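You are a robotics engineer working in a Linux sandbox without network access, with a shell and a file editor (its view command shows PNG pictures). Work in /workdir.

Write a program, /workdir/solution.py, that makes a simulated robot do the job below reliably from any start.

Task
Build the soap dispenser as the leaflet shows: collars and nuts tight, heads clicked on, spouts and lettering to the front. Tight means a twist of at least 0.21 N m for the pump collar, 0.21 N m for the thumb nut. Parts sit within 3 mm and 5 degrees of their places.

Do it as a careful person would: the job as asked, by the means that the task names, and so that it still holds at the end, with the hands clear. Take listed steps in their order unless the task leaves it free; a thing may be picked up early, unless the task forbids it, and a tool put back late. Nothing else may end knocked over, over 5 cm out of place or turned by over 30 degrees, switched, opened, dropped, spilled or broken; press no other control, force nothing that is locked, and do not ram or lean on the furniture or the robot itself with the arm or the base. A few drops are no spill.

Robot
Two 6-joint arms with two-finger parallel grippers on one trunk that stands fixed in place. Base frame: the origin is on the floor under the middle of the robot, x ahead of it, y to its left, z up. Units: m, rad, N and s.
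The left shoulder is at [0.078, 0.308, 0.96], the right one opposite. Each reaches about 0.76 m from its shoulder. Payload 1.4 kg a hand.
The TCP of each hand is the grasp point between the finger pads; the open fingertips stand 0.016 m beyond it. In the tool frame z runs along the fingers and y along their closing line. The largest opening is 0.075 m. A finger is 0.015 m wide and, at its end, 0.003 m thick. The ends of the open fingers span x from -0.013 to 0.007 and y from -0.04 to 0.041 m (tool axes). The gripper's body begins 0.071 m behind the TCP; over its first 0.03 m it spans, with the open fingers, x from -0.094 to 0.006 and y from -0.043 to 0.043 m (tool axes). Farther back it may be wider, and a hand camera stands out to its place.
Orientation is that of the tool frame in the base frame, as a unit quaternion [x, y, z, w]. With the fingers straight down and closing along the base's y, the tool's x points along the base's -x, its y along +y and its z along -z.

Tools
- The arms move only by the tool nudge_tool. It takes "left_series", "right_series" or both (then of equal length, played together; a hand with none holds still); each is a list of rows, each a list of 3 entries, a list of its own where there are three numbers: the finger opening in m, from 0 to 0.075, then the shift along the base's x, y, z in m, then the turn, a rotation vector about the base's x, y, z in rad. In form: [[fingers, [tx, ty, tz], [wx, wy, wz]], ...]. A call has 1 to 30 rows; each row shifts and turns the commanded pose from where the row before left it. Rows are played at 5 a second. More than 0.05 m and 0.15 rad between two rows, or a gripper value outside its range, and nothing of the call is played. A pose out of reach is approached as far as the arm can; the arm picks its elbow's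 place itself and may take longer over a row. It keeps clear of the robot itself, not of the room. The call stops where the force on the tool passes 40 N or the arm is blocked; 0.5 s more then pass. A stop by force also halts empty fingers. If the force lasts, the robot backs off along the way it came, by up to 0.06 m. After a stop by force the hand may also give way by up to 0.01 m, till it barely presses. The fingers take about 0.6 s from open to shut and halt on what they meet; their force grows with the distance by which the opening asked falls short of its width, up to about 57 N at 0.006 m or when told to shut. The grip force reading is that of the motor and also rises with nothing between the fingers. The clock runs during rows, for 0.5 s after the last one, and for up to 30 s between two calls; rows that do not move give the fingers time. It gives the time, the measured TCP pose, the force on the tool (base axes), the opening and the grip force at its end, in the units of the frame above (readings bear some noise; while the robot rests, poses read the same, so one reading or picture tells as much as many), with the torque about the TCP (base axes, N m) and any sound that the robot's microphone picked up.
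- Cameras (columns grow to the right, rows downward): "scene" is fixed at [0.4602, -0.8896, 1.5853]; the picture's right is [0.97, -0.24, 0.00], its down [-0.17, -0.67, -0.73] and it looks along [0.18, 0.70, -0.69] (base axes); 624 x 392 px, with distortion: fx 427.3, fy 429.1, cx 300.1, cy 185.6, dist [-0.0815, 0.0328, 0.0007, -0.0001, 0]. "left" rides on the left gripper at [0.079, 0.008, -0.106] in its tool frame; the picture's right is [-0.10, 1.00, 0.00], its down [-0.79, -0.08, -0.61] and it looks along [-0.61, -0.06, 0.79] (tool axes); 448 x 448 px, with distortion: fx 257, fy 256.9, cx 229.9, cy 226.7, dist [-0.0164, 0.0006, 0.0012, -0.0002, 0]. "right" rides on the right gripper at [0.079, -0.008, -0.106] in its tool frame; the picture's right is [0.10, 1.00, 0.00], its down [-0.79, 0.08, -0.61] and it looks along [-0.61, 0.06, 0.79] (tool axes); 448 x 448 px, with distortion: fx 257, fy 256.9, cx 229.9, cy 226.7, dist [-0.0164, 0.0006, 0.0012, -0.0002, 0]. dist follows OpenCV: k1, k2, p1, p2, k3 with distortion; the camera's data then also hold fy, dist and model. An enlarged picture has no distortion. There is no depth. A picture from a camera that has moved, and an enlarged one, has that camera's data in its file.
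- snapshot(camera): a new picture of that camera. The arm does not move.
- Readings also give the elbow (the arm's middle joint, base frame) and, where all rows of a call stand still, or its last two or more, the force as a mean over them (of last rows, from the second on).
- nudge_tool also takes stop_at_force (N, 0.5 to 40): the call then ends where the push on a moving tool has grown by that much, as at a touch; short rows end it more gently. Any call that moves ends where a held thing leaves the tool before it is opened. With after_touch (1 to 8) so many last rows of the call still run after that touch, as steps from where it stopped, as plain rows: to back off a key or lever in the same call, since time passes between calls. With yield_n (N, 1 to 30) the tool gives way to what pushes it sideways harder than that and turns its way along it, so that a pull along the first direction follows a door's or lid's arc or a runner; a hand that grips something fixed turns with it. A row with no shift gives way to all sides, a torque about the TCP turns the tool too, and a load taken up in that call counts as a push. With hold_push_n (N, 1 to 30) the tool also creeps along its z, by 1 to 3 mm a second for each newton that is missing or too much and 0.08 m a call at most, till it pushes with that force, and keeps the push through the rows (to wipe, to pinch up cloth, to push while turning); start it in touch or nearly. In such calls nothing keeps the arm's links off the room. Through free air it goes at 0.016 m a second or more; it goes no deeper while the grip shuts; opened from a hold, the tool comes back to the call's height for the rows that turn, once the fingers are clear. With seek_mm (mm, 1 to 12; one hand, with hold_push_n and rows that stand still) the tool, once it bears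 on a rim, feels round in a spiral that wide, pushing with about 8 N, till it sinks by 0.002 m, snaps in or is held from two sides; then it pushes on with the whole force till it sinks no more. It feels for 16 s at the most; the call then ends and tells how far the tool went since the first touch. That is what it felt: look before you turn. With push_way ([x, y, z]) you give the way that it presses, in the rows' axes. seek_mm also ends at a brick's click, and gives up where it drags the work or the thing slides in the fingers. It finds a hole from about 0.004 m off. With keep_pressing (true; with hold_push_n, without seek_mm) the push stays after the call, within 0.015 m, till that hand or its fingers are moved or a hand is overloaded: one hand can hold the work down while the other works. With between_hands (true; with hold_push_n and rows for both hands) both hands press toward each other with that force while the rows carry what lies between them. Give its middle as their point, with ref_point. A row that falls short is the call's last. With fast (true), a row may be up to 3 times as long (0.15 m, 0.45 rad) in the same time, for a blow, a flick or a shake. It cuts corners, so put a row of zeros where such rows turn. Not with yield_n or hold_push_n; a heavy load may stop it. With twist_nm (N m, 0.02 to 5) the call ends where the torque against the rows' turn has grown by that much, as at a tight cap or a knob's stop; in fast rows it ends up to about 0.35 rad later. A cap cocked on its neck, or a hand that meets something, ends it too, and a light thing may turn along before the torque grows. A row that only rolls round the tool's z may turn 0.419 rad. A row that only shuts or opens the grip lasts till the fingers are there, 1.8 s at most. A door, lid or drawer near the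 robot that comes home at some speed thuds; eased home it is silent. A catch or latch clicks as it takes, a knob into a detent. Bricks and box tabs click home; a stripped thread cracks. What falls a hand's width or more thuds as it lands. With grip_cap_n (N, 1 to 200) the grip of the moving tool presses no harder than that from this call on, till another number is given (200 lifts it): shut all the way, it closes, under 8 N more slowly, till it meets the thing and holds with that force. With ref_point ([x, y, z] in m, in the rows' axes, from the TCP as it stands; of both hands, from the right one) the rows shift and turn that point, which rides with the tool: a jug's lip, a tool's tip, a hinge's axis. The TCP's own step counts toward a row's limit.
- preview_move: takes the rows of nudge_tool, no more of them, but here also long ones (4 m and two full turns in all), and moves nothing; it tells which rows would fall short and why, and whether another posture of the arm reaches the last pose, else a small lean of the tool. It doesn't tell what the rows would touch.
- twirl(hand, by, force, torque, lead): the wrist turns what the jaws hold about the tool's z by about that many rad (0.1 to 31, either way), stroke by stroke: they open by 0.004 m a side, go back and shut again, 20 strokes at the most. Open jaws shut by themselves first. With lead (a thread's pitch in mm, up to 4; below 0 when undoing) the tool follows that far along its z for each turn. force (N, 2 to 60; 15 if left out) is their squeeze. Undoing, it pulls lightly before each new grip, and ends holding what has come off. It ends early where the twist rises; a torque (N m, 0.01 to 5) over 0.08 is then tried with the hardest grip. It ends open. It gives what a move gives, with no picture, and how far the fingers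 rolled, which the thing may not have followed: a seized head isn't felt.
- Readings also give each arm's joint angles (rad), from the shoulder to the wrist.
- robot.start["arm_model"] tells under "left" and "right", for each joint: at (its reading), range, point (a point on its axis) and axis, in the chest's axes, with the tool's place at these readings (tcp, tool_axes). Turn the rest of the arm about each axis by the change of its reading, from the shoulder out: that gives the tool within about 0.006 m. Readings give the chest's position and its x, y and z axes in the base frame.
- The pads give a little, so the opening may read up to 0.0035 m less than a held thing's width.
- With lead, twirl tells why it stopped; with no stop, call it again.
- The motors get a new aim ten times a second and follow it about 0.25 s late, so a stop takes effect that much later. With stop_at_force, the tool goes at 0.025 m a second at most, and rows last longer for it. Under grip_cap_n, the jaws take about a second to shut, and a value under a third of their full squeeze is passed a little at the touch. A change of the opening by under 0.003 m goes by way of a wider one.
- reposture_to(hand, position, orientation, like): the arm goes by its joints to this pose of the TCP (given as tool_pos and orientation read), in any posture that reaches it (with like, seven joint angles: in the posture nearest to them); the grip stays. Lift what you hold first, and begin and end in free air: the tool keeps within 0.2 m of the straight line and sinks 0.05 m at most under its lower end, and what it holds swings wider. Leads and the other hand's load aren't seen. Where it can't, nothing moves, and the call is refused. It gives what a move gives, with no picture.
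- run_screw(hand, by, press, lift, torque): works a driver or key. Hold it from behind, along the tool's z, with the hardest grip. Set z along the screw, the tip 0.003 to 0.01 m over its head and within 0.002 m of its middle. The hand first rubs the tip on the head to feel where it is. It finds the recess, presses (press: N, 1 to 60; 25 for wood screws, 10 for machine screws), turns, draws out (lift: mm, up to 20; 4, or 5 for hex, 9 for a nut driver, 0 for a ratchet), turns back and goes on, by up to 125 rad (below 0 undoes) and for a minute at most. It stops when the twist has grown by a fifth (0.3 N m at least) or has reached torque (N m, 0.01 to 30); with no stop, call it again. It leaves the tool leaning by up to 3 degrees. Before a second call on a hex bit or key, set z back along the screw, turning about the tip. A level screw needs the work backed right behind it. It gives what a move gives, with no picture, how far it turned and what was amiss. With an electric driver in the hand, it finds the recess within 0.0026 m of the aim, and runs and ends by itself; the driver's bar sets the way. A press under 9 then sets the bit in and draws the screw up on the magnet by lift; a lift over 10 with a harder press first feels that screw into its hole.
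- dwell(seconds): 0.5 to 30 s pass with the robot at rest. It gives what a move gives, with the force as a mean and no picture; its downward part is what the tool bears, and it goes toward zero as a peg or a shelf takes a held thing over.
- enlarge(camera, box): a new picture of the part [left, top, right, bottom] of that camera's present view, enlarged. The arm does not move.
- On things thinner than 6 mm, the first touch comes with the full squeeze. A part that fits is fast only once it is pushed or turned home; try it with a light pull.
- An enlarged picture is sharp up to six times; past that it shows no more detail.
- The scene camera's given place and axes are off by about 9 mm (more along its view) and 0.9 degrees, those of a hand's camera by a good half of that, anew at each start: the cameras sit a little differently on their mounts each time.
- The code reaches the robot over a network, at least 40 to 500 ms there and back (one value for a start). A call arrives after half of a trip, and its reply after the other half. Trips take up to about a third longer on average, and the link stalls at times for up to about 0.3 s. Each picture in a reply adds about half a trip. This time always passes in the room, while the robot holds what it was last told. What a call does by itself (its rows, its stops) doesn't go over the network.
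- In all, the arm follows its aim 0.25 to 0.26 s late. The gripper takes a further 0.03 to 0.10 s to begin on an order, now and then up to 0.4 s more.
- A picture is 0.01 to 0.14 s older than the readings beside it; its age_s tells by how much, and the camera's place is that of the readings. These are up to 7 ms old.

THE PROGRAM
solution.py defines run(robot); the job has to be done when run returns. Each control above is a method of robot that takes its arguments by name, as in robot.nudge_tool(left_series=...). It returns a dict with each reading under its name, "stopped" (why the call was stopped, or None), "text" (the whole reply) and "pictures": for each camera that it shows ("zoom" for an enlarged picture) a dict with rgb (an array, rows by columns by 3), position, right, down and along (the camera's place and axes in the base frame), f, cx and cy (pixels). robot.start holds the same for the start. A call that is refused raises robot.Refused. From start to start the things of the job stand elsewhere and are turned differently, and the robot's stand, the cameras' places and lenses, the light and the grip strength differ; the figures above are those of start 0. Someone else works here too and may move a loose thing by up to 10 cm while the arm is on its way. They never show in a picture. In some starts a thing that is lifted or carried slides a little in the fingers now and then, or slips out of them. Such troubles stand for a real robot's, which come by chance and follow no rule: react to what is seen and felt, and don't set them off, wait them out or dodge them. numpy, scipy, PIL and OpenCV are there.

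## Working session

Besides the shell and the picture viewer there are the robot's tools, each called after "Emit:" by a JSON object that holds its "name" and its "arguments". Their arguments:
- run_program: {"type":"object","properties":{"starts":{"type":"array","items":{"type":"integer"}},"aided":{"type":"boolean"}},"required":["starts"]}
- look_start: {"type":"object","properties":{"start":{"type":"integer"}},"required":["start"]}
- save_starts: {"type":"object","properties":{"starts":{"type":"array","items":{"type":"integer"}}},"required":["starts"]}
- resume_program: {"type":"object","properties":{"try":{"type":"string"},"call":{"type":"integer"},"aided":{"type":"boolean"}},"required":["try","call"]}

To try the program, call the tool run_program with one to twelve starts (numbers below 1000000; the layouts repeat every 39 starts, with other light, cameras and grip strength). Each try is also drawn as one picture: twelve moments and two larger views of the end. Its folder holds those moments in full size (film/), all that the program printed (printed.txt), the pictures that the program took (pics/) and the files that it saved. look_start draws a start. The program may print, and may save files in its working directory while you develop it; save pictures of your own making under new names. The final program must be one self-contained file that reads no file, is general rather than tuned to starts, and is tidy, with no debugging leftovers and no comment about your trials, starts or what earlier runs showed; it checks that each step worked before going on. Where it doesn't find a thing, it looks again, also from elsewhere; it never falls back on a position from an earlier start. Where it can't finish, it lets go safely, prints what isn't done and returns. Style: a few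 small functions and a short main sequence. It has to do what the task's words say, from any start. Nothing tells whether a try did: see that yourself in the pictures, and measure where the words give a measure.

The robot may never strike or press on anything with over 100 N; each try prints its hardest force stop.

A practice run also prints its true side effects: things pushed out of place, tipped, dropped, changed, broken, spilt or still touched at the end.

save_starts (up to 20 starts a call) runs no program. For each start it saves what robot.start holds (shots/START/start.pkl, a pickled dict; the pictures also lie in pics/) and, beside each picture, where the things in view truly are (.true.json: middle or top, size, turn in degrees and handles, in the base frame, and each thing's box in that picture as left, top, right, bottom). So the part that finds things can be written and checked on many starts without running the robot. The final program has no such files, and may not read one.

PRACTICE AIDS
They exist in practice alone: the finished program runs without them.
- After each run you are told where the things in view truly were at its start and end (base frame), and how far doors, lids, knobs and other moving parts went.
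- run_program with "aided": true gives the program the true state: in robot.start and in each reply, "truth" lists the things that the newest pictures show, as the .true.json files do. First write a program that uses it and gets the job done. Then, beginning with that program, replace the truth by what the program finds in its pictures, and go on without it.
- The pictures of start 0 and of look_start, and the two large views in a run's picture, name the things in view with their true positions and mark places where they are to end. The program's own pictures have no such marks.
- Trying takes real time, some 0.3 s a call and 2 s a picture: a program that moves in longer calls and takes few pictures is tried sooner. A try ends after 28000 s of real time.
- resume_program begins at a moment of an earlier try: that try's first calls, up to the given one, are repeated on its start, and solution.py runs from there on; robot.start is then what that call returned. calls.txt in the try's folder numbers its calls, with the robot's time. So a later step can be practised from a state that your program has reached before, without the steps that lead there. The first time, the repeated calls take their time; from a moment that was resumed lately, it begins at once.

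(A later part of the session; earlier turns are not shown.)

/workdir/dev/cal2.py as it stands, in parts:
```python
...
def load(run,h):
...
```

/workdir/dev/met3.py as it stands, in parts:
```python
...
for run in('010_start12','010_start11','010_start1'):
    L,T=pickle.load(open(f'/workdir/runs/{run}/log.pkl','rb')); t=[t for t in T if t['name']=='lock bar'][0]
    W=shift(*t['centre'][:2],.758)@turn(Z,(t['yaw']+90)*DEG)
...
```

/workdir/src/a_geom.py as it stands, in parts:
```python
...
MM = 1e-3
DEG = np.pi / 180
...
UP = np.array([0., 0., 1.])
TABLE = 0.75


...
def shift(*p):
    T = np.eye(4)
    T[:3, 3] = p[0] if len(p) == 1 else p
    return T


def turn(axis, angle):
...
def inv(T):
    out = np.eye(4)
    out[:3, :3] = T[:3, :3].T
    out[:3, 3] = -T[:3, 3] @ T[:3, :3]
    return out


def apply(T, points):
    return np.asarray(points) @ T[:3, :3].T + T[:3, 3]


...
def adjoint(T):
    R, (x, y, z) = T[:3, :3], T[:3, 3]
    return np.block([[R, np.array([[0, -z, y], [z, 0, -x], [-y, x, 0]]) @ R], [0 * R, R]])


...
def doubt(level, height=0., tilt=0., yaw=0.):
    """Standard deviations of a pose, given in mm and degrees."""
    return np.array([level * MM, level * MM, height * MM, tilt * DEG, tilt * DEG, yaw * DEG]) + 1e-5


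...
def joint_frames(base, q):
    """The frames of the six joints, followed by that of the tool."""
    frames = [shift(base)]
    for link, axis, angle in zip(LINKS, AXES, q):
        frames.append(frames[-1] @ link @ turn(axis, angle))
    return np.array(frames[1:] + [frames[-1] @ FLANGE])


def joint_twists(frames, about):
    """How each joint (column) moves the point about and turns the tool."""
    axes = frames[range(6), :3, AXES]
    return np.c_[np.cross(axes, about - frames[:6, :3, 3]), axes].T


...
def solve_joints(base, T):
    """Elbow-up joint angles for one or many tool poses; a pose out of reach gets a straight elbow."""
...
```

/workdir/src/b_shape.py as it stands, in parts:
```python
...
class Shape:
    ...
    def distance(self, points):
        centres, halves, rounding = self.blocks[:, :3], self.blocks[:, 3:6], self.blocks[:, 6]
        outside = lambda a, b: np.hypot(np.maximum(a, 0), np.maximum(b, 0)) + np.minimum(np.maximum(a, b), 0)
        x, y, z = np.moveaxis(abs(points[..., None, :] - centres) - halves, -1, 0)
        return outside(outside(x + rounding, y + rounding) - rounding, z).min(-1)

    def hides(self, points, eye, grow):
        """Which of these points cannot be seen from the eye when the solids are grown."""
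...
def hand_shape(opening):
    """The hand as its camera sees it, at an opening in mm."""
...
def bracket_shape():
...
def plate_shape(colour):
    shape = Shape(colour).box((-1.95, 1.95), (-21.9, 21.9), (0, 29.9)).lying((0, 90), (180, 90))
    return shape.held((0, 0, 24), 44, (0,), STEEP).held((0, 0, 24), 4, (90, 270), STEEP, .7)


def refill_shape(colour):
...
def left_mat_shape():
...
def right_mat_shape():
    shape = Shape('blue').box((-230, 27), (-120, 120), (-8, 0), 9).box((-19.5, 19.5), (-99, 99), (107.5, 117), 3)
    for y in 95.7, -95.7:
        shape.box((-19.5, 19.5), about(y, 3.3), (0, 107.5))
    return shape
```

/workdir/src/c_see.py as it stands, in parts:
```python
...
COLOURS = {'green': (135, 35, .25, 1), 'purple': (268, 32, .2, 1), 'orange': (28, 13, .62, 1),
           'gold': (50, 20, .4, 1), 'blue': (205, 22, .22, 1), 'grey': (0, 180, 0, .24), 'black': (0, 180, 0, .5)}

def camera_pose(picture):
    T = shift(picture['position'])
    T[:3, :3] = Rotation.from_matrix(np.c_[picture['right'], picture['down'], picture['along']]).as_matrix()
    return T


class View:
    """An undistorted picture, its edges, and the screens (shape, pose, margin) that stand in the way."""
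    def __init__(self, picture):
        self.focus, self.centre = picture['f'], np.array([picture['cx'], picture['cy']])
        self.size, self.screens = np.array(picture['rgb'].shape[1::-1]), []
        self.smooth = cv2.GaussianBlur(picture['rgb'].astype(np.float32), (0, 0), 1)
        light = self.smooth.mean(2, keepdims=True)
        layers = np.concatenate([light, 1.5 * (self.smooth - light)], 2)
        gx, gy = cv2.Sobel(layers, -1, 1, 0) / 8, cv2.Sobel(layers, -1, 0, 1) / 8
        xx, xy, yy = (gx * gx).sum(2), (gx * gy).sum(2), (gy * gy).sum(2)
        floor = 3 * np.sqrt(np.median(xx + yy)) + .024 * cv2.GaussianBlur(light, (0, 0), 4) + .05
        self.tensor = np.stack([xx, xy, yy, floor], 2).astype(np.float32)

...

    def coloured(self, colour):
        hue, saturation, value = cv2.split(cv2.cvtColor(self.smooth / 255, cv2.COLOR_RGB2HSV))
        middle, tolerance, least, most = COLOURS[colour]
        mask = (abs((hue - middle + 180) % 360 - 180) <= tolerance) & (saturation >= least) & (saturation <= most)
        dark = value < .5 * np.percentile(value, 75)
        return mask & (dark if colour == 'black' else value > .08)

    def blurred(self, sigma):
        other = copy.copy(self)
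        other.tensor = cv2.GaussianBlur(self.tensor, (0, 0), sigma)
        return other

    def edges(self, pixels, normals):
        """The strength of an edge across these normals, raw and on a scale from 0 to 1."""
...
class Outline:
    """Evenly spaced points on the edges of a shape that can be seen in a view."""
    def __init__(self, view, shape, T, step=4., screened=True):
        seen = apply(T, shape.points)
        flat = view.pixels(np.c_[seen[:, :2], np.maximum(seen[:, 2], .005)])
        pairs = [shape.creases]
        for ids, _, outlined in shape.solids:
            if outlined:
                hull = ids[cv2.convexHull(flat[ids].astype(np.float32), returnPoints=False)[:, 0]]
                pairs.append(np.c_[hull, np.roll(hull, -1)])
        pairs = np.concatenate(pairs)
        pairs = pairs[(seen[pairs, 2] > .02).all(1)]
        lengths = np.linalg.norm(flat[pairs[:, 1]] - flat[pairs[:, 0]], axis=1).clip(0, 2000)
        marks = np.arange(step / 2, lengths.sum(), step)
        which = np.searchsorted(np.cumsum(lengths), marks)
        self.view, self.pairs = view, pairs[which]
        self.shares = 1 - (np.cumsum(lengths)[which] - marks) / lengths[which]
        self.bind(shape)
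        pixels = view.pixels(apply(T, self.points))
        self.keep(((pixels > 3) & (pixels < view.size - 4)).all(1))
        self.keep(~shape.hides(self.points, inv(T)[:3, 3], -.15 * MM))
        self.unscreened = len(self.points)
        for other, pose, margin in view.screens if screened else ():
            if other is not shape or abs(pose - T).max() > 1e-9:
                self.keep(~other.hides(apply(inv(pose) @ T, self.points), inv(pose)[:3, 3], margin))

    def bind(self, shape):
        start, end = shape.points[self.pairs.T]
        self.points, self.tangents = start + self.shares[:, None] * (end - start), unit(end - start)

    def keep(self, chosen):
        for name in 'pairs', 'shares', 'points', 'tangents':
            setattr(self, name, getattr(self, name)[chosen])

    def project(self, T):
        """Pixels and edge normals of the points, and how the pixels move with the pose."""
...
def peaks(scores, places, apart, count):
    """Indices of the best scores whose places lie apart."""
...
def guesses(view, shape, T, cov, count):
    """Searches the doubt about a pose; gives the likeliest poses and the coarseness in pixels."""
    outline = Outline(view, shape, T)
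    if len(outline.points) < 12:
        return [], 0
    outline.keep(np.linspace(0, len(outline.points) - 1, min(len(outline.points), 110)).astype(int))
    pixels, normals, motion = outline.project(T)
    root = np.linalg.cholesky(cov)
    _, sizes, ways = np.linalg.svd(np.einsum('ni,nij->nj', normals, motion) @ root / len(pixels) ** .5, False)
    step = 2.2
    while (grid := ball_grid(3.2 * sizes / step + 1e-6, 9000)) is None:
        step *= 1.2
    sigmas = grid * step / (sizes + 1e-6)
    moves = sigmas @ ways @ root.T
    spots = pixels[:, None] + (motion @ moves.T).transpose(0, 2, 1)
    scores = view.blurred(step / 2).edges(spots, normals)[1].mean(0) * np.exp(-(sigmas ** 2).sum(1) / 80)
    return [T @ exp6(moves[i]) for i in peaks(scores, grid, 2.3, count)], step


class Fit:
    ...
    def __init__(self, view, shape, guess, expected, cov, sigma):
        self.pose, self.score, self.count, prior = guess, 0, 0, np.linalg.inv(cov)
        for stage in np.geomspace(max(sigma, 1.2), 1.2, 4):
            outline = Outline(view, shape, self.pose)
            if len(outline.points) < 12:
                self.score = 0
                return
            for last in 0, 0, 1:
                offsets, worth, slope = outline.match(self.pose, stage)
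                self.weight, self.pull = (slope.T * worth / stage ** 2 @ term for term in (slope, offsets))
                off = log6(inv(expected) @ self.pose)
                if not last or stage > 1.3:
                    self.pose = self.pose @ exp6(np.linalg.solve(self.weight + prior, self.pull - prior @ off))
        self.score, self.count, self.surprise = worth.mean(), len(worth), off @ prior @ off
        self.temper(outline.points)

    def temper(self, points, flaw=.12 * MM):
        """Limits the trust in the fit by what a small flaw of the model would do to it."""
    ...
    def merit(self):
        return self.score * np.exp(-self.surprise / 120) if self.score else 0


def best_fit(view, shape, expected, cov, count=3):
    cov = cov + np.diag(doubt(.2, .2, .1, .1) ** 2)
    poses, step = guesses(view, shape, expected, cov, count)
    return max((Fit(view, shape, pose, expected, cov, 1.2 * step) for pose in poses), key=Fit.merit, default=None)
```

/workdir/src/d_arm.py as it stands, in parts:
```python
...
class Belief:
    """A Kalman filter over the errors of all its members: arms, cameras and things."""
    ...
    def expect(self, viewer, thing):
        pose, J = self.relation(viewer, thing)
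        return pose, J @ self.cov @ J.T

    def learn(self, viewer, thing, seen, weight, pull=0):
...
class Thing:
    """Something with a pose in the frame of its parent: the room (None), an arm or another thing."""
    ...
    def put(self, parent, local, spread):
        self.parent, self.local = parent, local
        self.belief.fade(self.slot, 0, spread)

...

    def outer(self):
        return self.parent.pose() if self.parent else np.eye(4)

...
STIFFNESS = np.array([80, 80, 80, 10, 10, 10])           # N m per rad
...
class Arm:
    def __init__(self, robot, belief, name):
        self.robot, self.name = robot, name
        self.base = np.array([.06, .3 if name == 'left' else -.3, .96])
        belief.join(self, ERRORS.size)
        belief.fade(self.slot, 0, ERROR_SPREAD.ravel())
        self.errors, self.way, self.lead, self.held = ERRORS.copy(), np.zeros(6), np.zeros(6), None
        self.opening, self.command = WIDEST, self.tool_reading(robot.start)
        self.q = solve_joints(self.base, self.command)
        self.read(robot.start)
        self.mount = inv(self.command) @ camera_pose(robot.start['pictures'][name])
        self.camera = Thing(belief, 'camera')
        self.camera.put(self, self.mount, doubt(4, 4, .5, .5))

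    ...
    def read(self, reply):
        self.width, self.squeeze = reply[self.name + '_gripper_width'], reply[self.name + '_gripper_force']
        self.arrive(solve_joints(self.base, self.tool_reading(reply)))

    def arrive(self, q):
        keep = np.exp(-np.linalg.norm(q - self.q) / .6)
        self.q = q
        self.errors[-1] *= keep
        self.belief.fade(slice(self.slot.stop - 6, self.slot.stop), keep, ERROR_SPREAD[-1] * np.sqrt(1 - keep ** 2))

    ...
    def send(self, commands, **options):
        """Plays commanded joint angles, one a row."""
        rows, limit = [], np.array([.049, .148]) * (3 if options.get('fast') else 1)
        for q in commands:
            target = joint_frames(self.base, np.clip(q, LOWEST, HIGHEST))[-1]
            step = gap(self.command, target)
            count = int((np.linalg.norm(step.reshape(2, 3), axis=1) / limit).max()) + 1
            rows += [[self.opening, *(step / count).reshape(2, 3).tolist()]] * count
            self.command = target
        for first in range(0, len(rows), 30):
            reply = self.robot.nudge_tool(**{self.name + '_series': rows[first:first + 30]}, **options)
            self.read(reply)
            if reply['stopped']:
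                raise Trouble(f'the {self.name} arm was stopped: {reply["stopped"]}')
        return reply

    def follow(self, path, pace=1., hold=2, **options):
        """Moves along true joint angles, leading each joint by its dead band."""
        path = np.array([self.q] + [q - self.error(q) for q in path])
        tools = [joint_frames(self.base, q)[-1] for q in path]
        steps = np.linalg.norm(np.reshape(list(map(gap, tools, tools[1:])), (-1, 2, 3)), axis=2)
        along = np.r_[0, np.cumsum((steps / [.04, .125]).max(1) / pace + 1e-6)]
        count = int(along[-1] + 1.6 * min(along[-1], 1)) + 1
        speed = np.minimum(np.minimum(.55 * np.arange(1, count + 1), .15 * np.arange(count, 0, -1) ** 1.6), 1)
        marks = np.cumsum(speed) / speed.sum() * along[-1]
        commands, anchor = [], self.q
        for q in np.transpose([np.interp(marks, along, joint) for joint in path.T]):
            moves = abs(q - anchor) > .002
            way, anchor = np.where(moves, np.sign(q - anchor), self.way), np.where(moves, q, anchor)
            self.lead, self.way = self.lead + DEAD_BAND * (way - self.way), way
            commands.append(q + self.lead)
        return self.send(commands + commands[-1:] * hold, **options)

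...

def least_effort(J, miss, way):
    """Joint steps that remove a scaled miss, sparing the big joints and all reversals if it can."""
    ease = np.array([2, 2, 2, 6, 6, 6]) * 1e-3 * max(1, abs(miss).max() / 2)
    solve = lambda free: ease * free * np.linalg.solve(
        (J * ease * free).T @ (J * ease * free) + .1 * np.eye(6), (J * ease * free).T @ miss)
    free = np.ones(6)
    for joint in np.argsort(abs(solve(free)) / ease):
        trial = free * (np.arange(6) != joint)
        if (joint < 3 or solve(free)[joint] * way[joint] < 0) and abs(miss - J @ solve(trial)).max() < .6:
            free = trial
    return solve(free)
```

```bash
cd /workdir; python3 - <<'E'
p='/workdir/src/c_see.py'; s=open(p).read()
s=s.replace('''        self.size, self.screens = np.array(picture['rgb'].shape[1::-1]), []
''','''        self.size, self.screens, self.masks = np.array(picture['rgb'].shape[1::-1]), [], {}
''')
old=s[s.index("    def coloured(self, colour):"):s.index("    def blurred(self, sigma):")]
s=s.replace(old,'''    def mask(self, colour):
        if colour not in self.masks:
            hue, saturation, value = cv2.split(cv2.cvtColor(self.smooth / 255, cv2.COLOR_RGB2HSV))
            middle, tolerance, least, most = COLOURS[colour]
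            lit = value < .5 * np.percentile(value, 75) if colour == 'black' else value > .06
            self.masks[colour] = (lit & (abs((hue - middle + 180) % 360 - 180) <= tolerance)
                                  & (saturation >= least) & (saturation <= most))
        return self.masks[colour]

    def inside(self, pixels):
        return ((pixels > 3) & (pixels < self.size - 4)).all(-1)

    def sample(self, layer, pixels):
        u, v = np.moveaxis(np.clip(np.round(pixels), 0, self.size - 1).astype(int), -1, 0)
        return layer[v, u]

    def screened(self, points, own=None):
        """Which points, given in the camera's frame, lie behind a screen."""
        hidden = np.zeros(len(points), bool)
        for shape, pose, margin in self.screens:
            if shape is not own:
                hidden |= shape.hides(apply(inv(pose), points), inv(pose)[:3, 3], margin)
        return hidden

    def tint(self, shape, T):
        """The share of a shape's visible inside that has its colour."""
        core = apply(T, shape.core)
        core = core[self.inside(self.pixels(core)) & ~self.screened(core, shape)]
        return self.sample(self.mask(shape.colour), self.pixels(core)).mean() if shape.colour and len(core) else 1.

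''')
old=s[s.index("        pixels = view.pixels(apply(T, self.points))\n"):s.index("    def bind(self, shape):")]
s=s.replace(old,'''        if screened:
            self.keep(view.inside(view.pixels(apply(T, self.points))))
            self.keep(~view.screened(apply(T, self.points), shape))
        self.keep(~shape.hides(self.points, inv(T)[:3, 3], -.15 * MM))

    def thinned(self, count):
        self.keep(np.linspace(0, len(self.points) - 1, min(len(self.points), count)).astype(int))
        return self

''')
s=s.replace('''    outline = Outline(view, shape, T)
    if len(outline.points) < 12:
        return [], 0
    outline.keep(np.linspace(0, len(outline.points) - 1, min(len(outline.points), 110)).astype(int))
''','''    outline = Outline(view, shape, T).thinned(110)
    if len(outline.points) < 12:
        return [], 0
''')
s=s.replace('''        self.pose, self.score, self.count, prior = guess, 0, 0, np.linalg.inv(cov)
''','''        self.pose, self.score, self.count, self.tint, self.surprise = guess, 0, 0, 0, 0
        prior = np.linalg.inv(cov)
''')
s=s.replace('''                self.score = 0
                return''','''                return''')
s=s.replace('''        self.temper(outline.points)
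''','''        self.tint = view.tint(shape, self.pose)
        self.temper(outline.points)
''')
s=s.replace("return self.score * np.exp(-self.surprise / 120) if self.score else 0","return self.score * (.4 + .6 * self.tint) * np.exp(-self.surprise / 120)")
s+='''

def pinned(view, shape, T, cov, pixels):
    """The doubt about a pose that is left once its place in the picture is known to so many pixels."""
    motion = Outline(view, shape, T, screened=False).project(T)[2].mean(0) / pixels
    return np.linalg.inv(np.linalg.inv(cov + np.diag(doubt(.2, .2, .1, .1) ** 2)) + motion.T @ motion)


def sightings(view, shape, to_camera, poses, spacing):
    """Scores poses in the room, all turned alike, by colour and by edges blurred to the spacing in pixels."""
    seen = lambda points, places: view.pixels(apply(to_camera, points @ poses[0, :3, :3].T + places[:, None]))
    scores, places = np.zeros(len(poses)), poses[:, :3, 3]
    pixels = seen(shape.core, places)
    clear = view.inside(pixels) & ~view.sample(view.blind, pixels)
    tint = (view.sample(view.mask(shape.colour), pixels) & clear).sum(1) / (clear.sum(1) + 1e-9)
    tiles = np.where((tint > .55) & (clear.mean(1) > .45), pixels.mean(1) // 130 @ [1, 100], np.nan)
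    for tile in np.unique(tiles[tiles == tiles]):
        ids = np.flatnonzero(tiles == tile)
        ids = ids[np.argsort(-tint[ids])[:400]]
        outline = Outline(view, shape, to_camera @ poses[ids[0]], spacing, screened=False).thinned(90)
        if len(outline.points) > 5:
            pixels = seen(outline.points, places[ids])
            worth = view.edges(pixels.swapaxes(0, 1), outline.project(to_camera @ poses[ids[0]])[1])[1].T
            clear = view.inside(pixels) & ~view.sample(view.blind, pixels)
            scores[ids] = (worth * clear).sum(1) / (.7 * clear.sum(1) + .3 * clear.shape[1]) * tint[ids] ** 2
    return scores
'''
open(p,'w').write(s)

p='/workdir/src/d_arm.py'; s=open(p).read()
s=s.replace('''    def outer(self):''','''    def attach(self, parent):
        """Changes the parent and keeps what is known of the pose."""
        pose, twists = self.pose(), self.twists()
        self.parent = parent
        self.local = inv(self.outer()) @ pose
        change = np.eye(len(self.belief.cov))
        change[self.slot] += adjoint(inv(self.outer() @ shift(self.local[:3, 3]))) @ (twists - self.twists())
        self.belief.cov = change @ self.belief.cov @ change.T

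    def outer(self):''')
s=s.replace('''        self.robot, self.name = robot, name
        self.base = np.array([.06, .3 if name == 'left' else -.3, .96])
''','''        self.robot, self.name, self.side = robot, name, 1 if name == 'left' else -1
        self.base, self.lens = np.array([.06, .3 * self.side, .96]), robot.start['pictures'][name]
''')
s=s.replace("camera_pose(robot.start['pictures'][name])","camera_pose(self.lens)").replace("doubt(4, 4, .5, .5))","doubt(4.5, 4.5, .4, .4))")
s=s.replace('''            if reply['stopped']:
                raise''','''            if reply['stopped']:
                self.regain(reply)
                raise''')
s=s.replace('''    def follow(self''','''    def regain(self, reply):
        """Works out the commanded pose from the motors' effort, after the robot has changed it."""
        frames = joint_frames(self.base, self.q)
        effort = -np.r_[reply[self.name + '_force'], reply[self.name + '_ft_torque']]
        self.lead = effort @ joint_twists(frames, frames[-1, :3, 3]) / STIFFNESS
        self.command = joint_frames(self.base, self.q + self.lead)[-1]

    def follow(self''')
s=s.replace('''

def least_effort''','''
    def photograph(self, points=None, margin=.01):
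        """An enlarged view of these points of the room, or the whole view."""
        size = len(self.lens['rgb']) - 1
        middle, half = np.full(2, size / 2), size / 2
        if points is not None:
            seen = apply(inv(self.camera.pose()), points)
            depth = np.maximum(seen[:, 2:], .04)
            pixels = np.clip(seen[:, :2] / depth * self.lens['f'] + [self.lens['cx'], self.lens['cy']], 0, size)
            half = np.clip(np.ptp(pixels, axis=0).max() / 2 + margin * self.lens['f'] / depth.mean(), 38, half)
            middle = np.clip((pixels.min(0) + pixels.max(0)) / 2, half, size - half)
        picture = self.robot.enlarge(camera=self.name, box=np.r_[middle - half, middle + half].tolist())['pictures']['zoom']
        self.arrive(solve_joints(self.base, camera_pose(picture) @ inv(self.mount)))
        return View(picture)


def least_effort''')
open(p,'w').write(s)
E
cat > src/e_cell.py <<'E'


# ---------------------------------------------------------------- the work place and how it is looked at

class Cell:
    """The arms, the things, and what the cameras tell about them."""

    def __init__(self, robot):
        self.belief = belief = Belief()
        self.left, self.right = self.arms = [Arm(robot, belief, name) for name in ('left', 'right')]
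        self.mats = [Thing(belief, 'left mat', left_mat_shape()), Thing(belief, 'right mat', right_mat_shape())]
        self.bracket = Thing(belief, 'bracket', bracket_shape())
        self.plates = [Thing(belief, colour + ' plate', plate_shape(colour)) for colour in ROWS]
        self.refills = [Thing(belief, colour + ' refill', refill_shape(colour)) for colour in ROWS]
        self.inserts, self.collars, self.heads, self.nuts, (self.bar,) = (
            [Thing(belief, f'{name} {k + 1}', shape()) for k in range(count)] for name, shape, count in (
                ('insert', insert_shape, 3), ('collar', collar_shape, 3), ('head', head_shape, 3),
                ('nut', nut_shape, 2), ('lock bar', bar_shape, 1)))

    def known(self, *but):
        return [thing for thing in self.belief.members
                if getattr(thing, 'shape', None) and thing.local is not None and thing not in but]

    def floor(self, points):
        """Index of the mat under each point, or -1 for the table."""
        index = np.full(len(points), -1)
        for k, mat in enumerate(self.mats):
            if mat.local is not None:
                block = mat.shape.blocks[0]
                index[(abs(apply(inv(mat.pose()), points) - block[:3]) < block[3:6])[:, :2].all(1)] = k
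        return index

    def hang_screens(self, view, arm, thing):
        to_camera = inv(arm.camera.pose())
        view.screens = [(other.shape, to_camera @ other.pose(), 0 if other is thing.parent else .6 * MM)
                        for other in self.known(thing)]
        view.screens += [(hand_shape(round(each.width / MM)), to_camera @ each.pose(), (1.5 if each is arm else 8) * MM)
                         for each in self.arms]

    def measure(self, view, arm, thing):
        """Fits a thing near where it is believed to be, and learns from the fit if it is good."""
        self.hang_screens(view, arm, thing)
        fit = best_fit(view, thing.shape, *self.belief.expect(arm.camera, thing))
        good = fit is not None and fit.count >= 25 and fit.merit() > GOOD_FIT and fit.surprise < 40
        if good:
            self.belief.learn(arm.camera, thing, fit.pose, fit.weight, fit.pull)
        return good

    def look(self, arm, *things, at=None, margin=.012):
        """Measures things in one picture that frames them, or the points at; tells which were seen."""
        points = np.concatenate([apply(thing.pose(), thing.shape.points) for thing in things]) if at is None else at
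        view = arm.photograph(points, margin)
        return [self.measure(view, arm, thing) for thing in things]

    def measure_fingers(self, arm):
        """Learns from the fingers' outline how the camera sits on the hand."""
        view = arm.photograph(apply(arm.pose(), np.zeros((1, 3))), arm.width / 2 + .024)
        fit = best_fit(view, hand_shape(round(arm.width / MM)), *self.belief.expect(arm.camera, arm), 5)
        good = fit is not None and fit.merit() > .25
        if good:
            self.belief.learn(arm.camera, arm, fit.pose, fit.weight, fit.pull)
        return good

    def resting_poses(self, view, arm, thing, region, spacing, yaws):
        """Batches of poses, turned alike, in which a thing could rest on pixels of its colour."""
        shape, camera = thing.shape, arm.camera.pose()
        mask = cv2.dilate(view.mask(shape.colour).astype(np.uint8), np.ones((5, 5))) | view.blind
        pixels = np.mgrid[:view.size[0]:spacing, :view.size[1]:spacing].reshape(2, -1).T
        rays = view.rays(pixels[view.sample(mask, pixels) > 0]) @ camera[:3, :3].T
        rays = rays[rays[:, Z] < -.1]
        bulk = shape.blocks[shape.blocks[:, 3:6].prod(1).argmax(), :3]
        for rest in shape.rests:
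            on = lambda level: camera[:3, 3] + rays * ((level + apply(rest, bulk)[Z] - camera[Z, 3]) / rays[:, Z])[:, None]
            places = on(TABLE + MAT * ((self.floor(on(TABLE + MAT / 2)) >= 0) | (thing in self.mats)))
            places = places[region(places)]
            for yaw in yaws(rest) if len(places) else ():
                poses = np.tile(turn(Z, yaw) @ rest, (len(places), 1, 1))
                poses[:, :3, 3] = places - poses[0, :3, :3] @ bulk
                yield poses

    def discover(self, view, arm, thing, region, sector=np.pi, nests=()):
        """Searches a view for a thing that rests in a region, turned within a sector, or sits in one of its nests."""
        shape, to_camera, spacing = thing.shape, inv(arm.camera.pose()), 4
        thing.parent, thing.local = None, None
        self.hang_screens(view, arm, thing)
        view.blind = view.shadow(*view.screens[-2:])
        reach = view.focus / (arm.camera.pose()[Z, 3] - TABLE) * np.linalg.norm(np.ptp(shape.points, axis=0)) / 2
        step, blurred = np.clip(1.6 * spacing / reach, 2.5 * DEG, 15 * DEG), view.blurred(spacing / 2)

        def yaws(rest):
            half = min(sector, np.pi / len(shape.turns)) if rest[Z, Z] ** 2 > .99 else np.pi
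            return np.arange(-int(half / step), int(half / step) + 1) * step

        batches = list(self.resting_poses(view, arm, thing, region, spacing, yaws))
        options = list(nests)
        if batches:
            poses = np.concatenate(batches)
            scores = np.concatenate([sightings(blurred, shape, to_camera, batch, spacing) for batch in batches])
            best = np.argsort(-scores)[:min(1500, (scores > 0).sum())]
            marks = (poses[best] @ np.c_[shape.points[[0, -1]], [1, 1]].T).reshape(len(best), -1)
            marks = poses[best, :3, 3] if len(shape.turns) > 2 and len(shape.rests) == 1 else marks
            options += [(None, poses[best[k]]) for k in peaks(scores[best], marks, .02, 7)]
        tried = []
        for parent, local in options:
            thing.put(parent, local, doubt(1.5, .5, 1.5, 2) if parent else doubt(60, 1, .5, 6))
            if parent or not self.crowded(thing):
                self.hang_screens(view, arm, thing)
                expected, cov = self.belief.expect(arm.camera, thing)
                fit = best_fit(view, shape, expected, cov if parent else pinned(view, shape, expected, cov, spacing), 2)
                if fit and fit.count >= 25:
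                    tried.append((fit.merit() * fit.tint, fit, parent, local))
        merit, fit, parent, local = max(tried, key=lambda entry: entry[0], default=(0, None, None, None))
        if merit < GOOD_FIND:
            thing.parent, thing.local = None, None
            return False
        thing.put(parent, local, doubt(1.5, .5, 1.5, 2) if parent else doubt(60, 1, .5, 10))
        self.belief.learn(arm.camera, thing, fit.pose, fit.weight, fit.pull)
        return True

    def crowded(self, thing):
        """Whether a thing, as it is believed to lie, would be deep inside another."""
        core = apply(thing.pose(), thing.shape.core)
        return any((other.shape.distance(apply(inv(other.pose()), core)) < 0).mean() > .3
                   for other in self.known(thing, *self.mats))
E
python3 - <<'E'
p='/workdir/src/c_see.py'; s=open(p).read()
s=s.replace('''    def tint(self''','''    def shadow(self, *screens):
        """The pixels that these screens cover."""
        layer = np.zeros(self.size[::-1], np.uint8)
        for shape, pose, _ in screens:
            for ids, _, _ in shape.solids:
                seen = apply(pose, shape.points[ids])
                if seen[:, Z].min() > .01:
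                    cv2.fillConvexPoly(layer, cv2.convexHull(self.pixels(seen).astype(np.int32)), 1)
        return cv2.dilate(layer, np.ones((7, 7))) > 0

    def tint(self''')
s=s.replace('''

def camera_pose''','''GOOD_FIT, GOOD_FIND = .17, .2


def camera_pose''')
open(p,'w').write(s)
p='/workdir/src/a_geom.py'; s=open(p).read()
s=s.replace("TABLE = 0.75\n","TABLE, MAT = .75, .008\n"); open(p,'w').write(s)
E
```

```text
(no output)
```

```bash
cd /workdir; cat > dev/top.py <<'E'
import pickle,cv2,numpy as np,sys
R={7:(.645,-.285),9:(.545,-.285),13:(.645,-.335),16:(.645,-.435),8:(.545,-.235),14:(.545,-.335)}
out=[]
for s,(X,Y) in R.items():
    p=pickle.load(open(f'/workdir/shots/{s}/start.pkl','rb'))['pictures']['scene']
    gx,gy=np.meshgrid(np.arange(.45,-.45,-.002),np.arange(1.15,-.35,-.002),indexing='ij')
    P=np.stack([gx+X,gy+Y,gx*0+.75],-1)-p['position']; c=P@np.c_[p['right'],p['down'],p['along']]; u=c[...,:2]/c[...,2:]; r=(u**2).sum(-1,keepdims=True); d=p['dist']; u=u*(1+d[0]*r+d[1]*r*r)*[p['f'],p['fy']]+[p['cx'],p['cy']]
    im=cv2.remap(p['rgb'][...,::-1].copy(),u.astype(np.float32),None,cv2.INTER_CUBIC); im=np.clip(im*1.4,0,255).astype(np.uint8)
    for x in np.arange(-.4,.45,.1): k=int((.45-x)/.002); im[k,::4]=(0,255,255); cv2.putText(im,'%.1f'%x,(0,k),0,.4,(0,255,255))
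    for y in np.arange(-.3,1.15,.1): k=int((1.15-y)/.002); im[::4,k]=(0,255,255); cv2.putText(im,'%.1f'%y,(k,10),0,.4,(0,255,255))
    out.append(im)
cv2.imwrite('/workdir/dev/v.png',np.vstack([np.hstack(out[k:k+2]) for k in(0,2,4)]))
E
python3 dev/top.py
```

```text
(no output)
```

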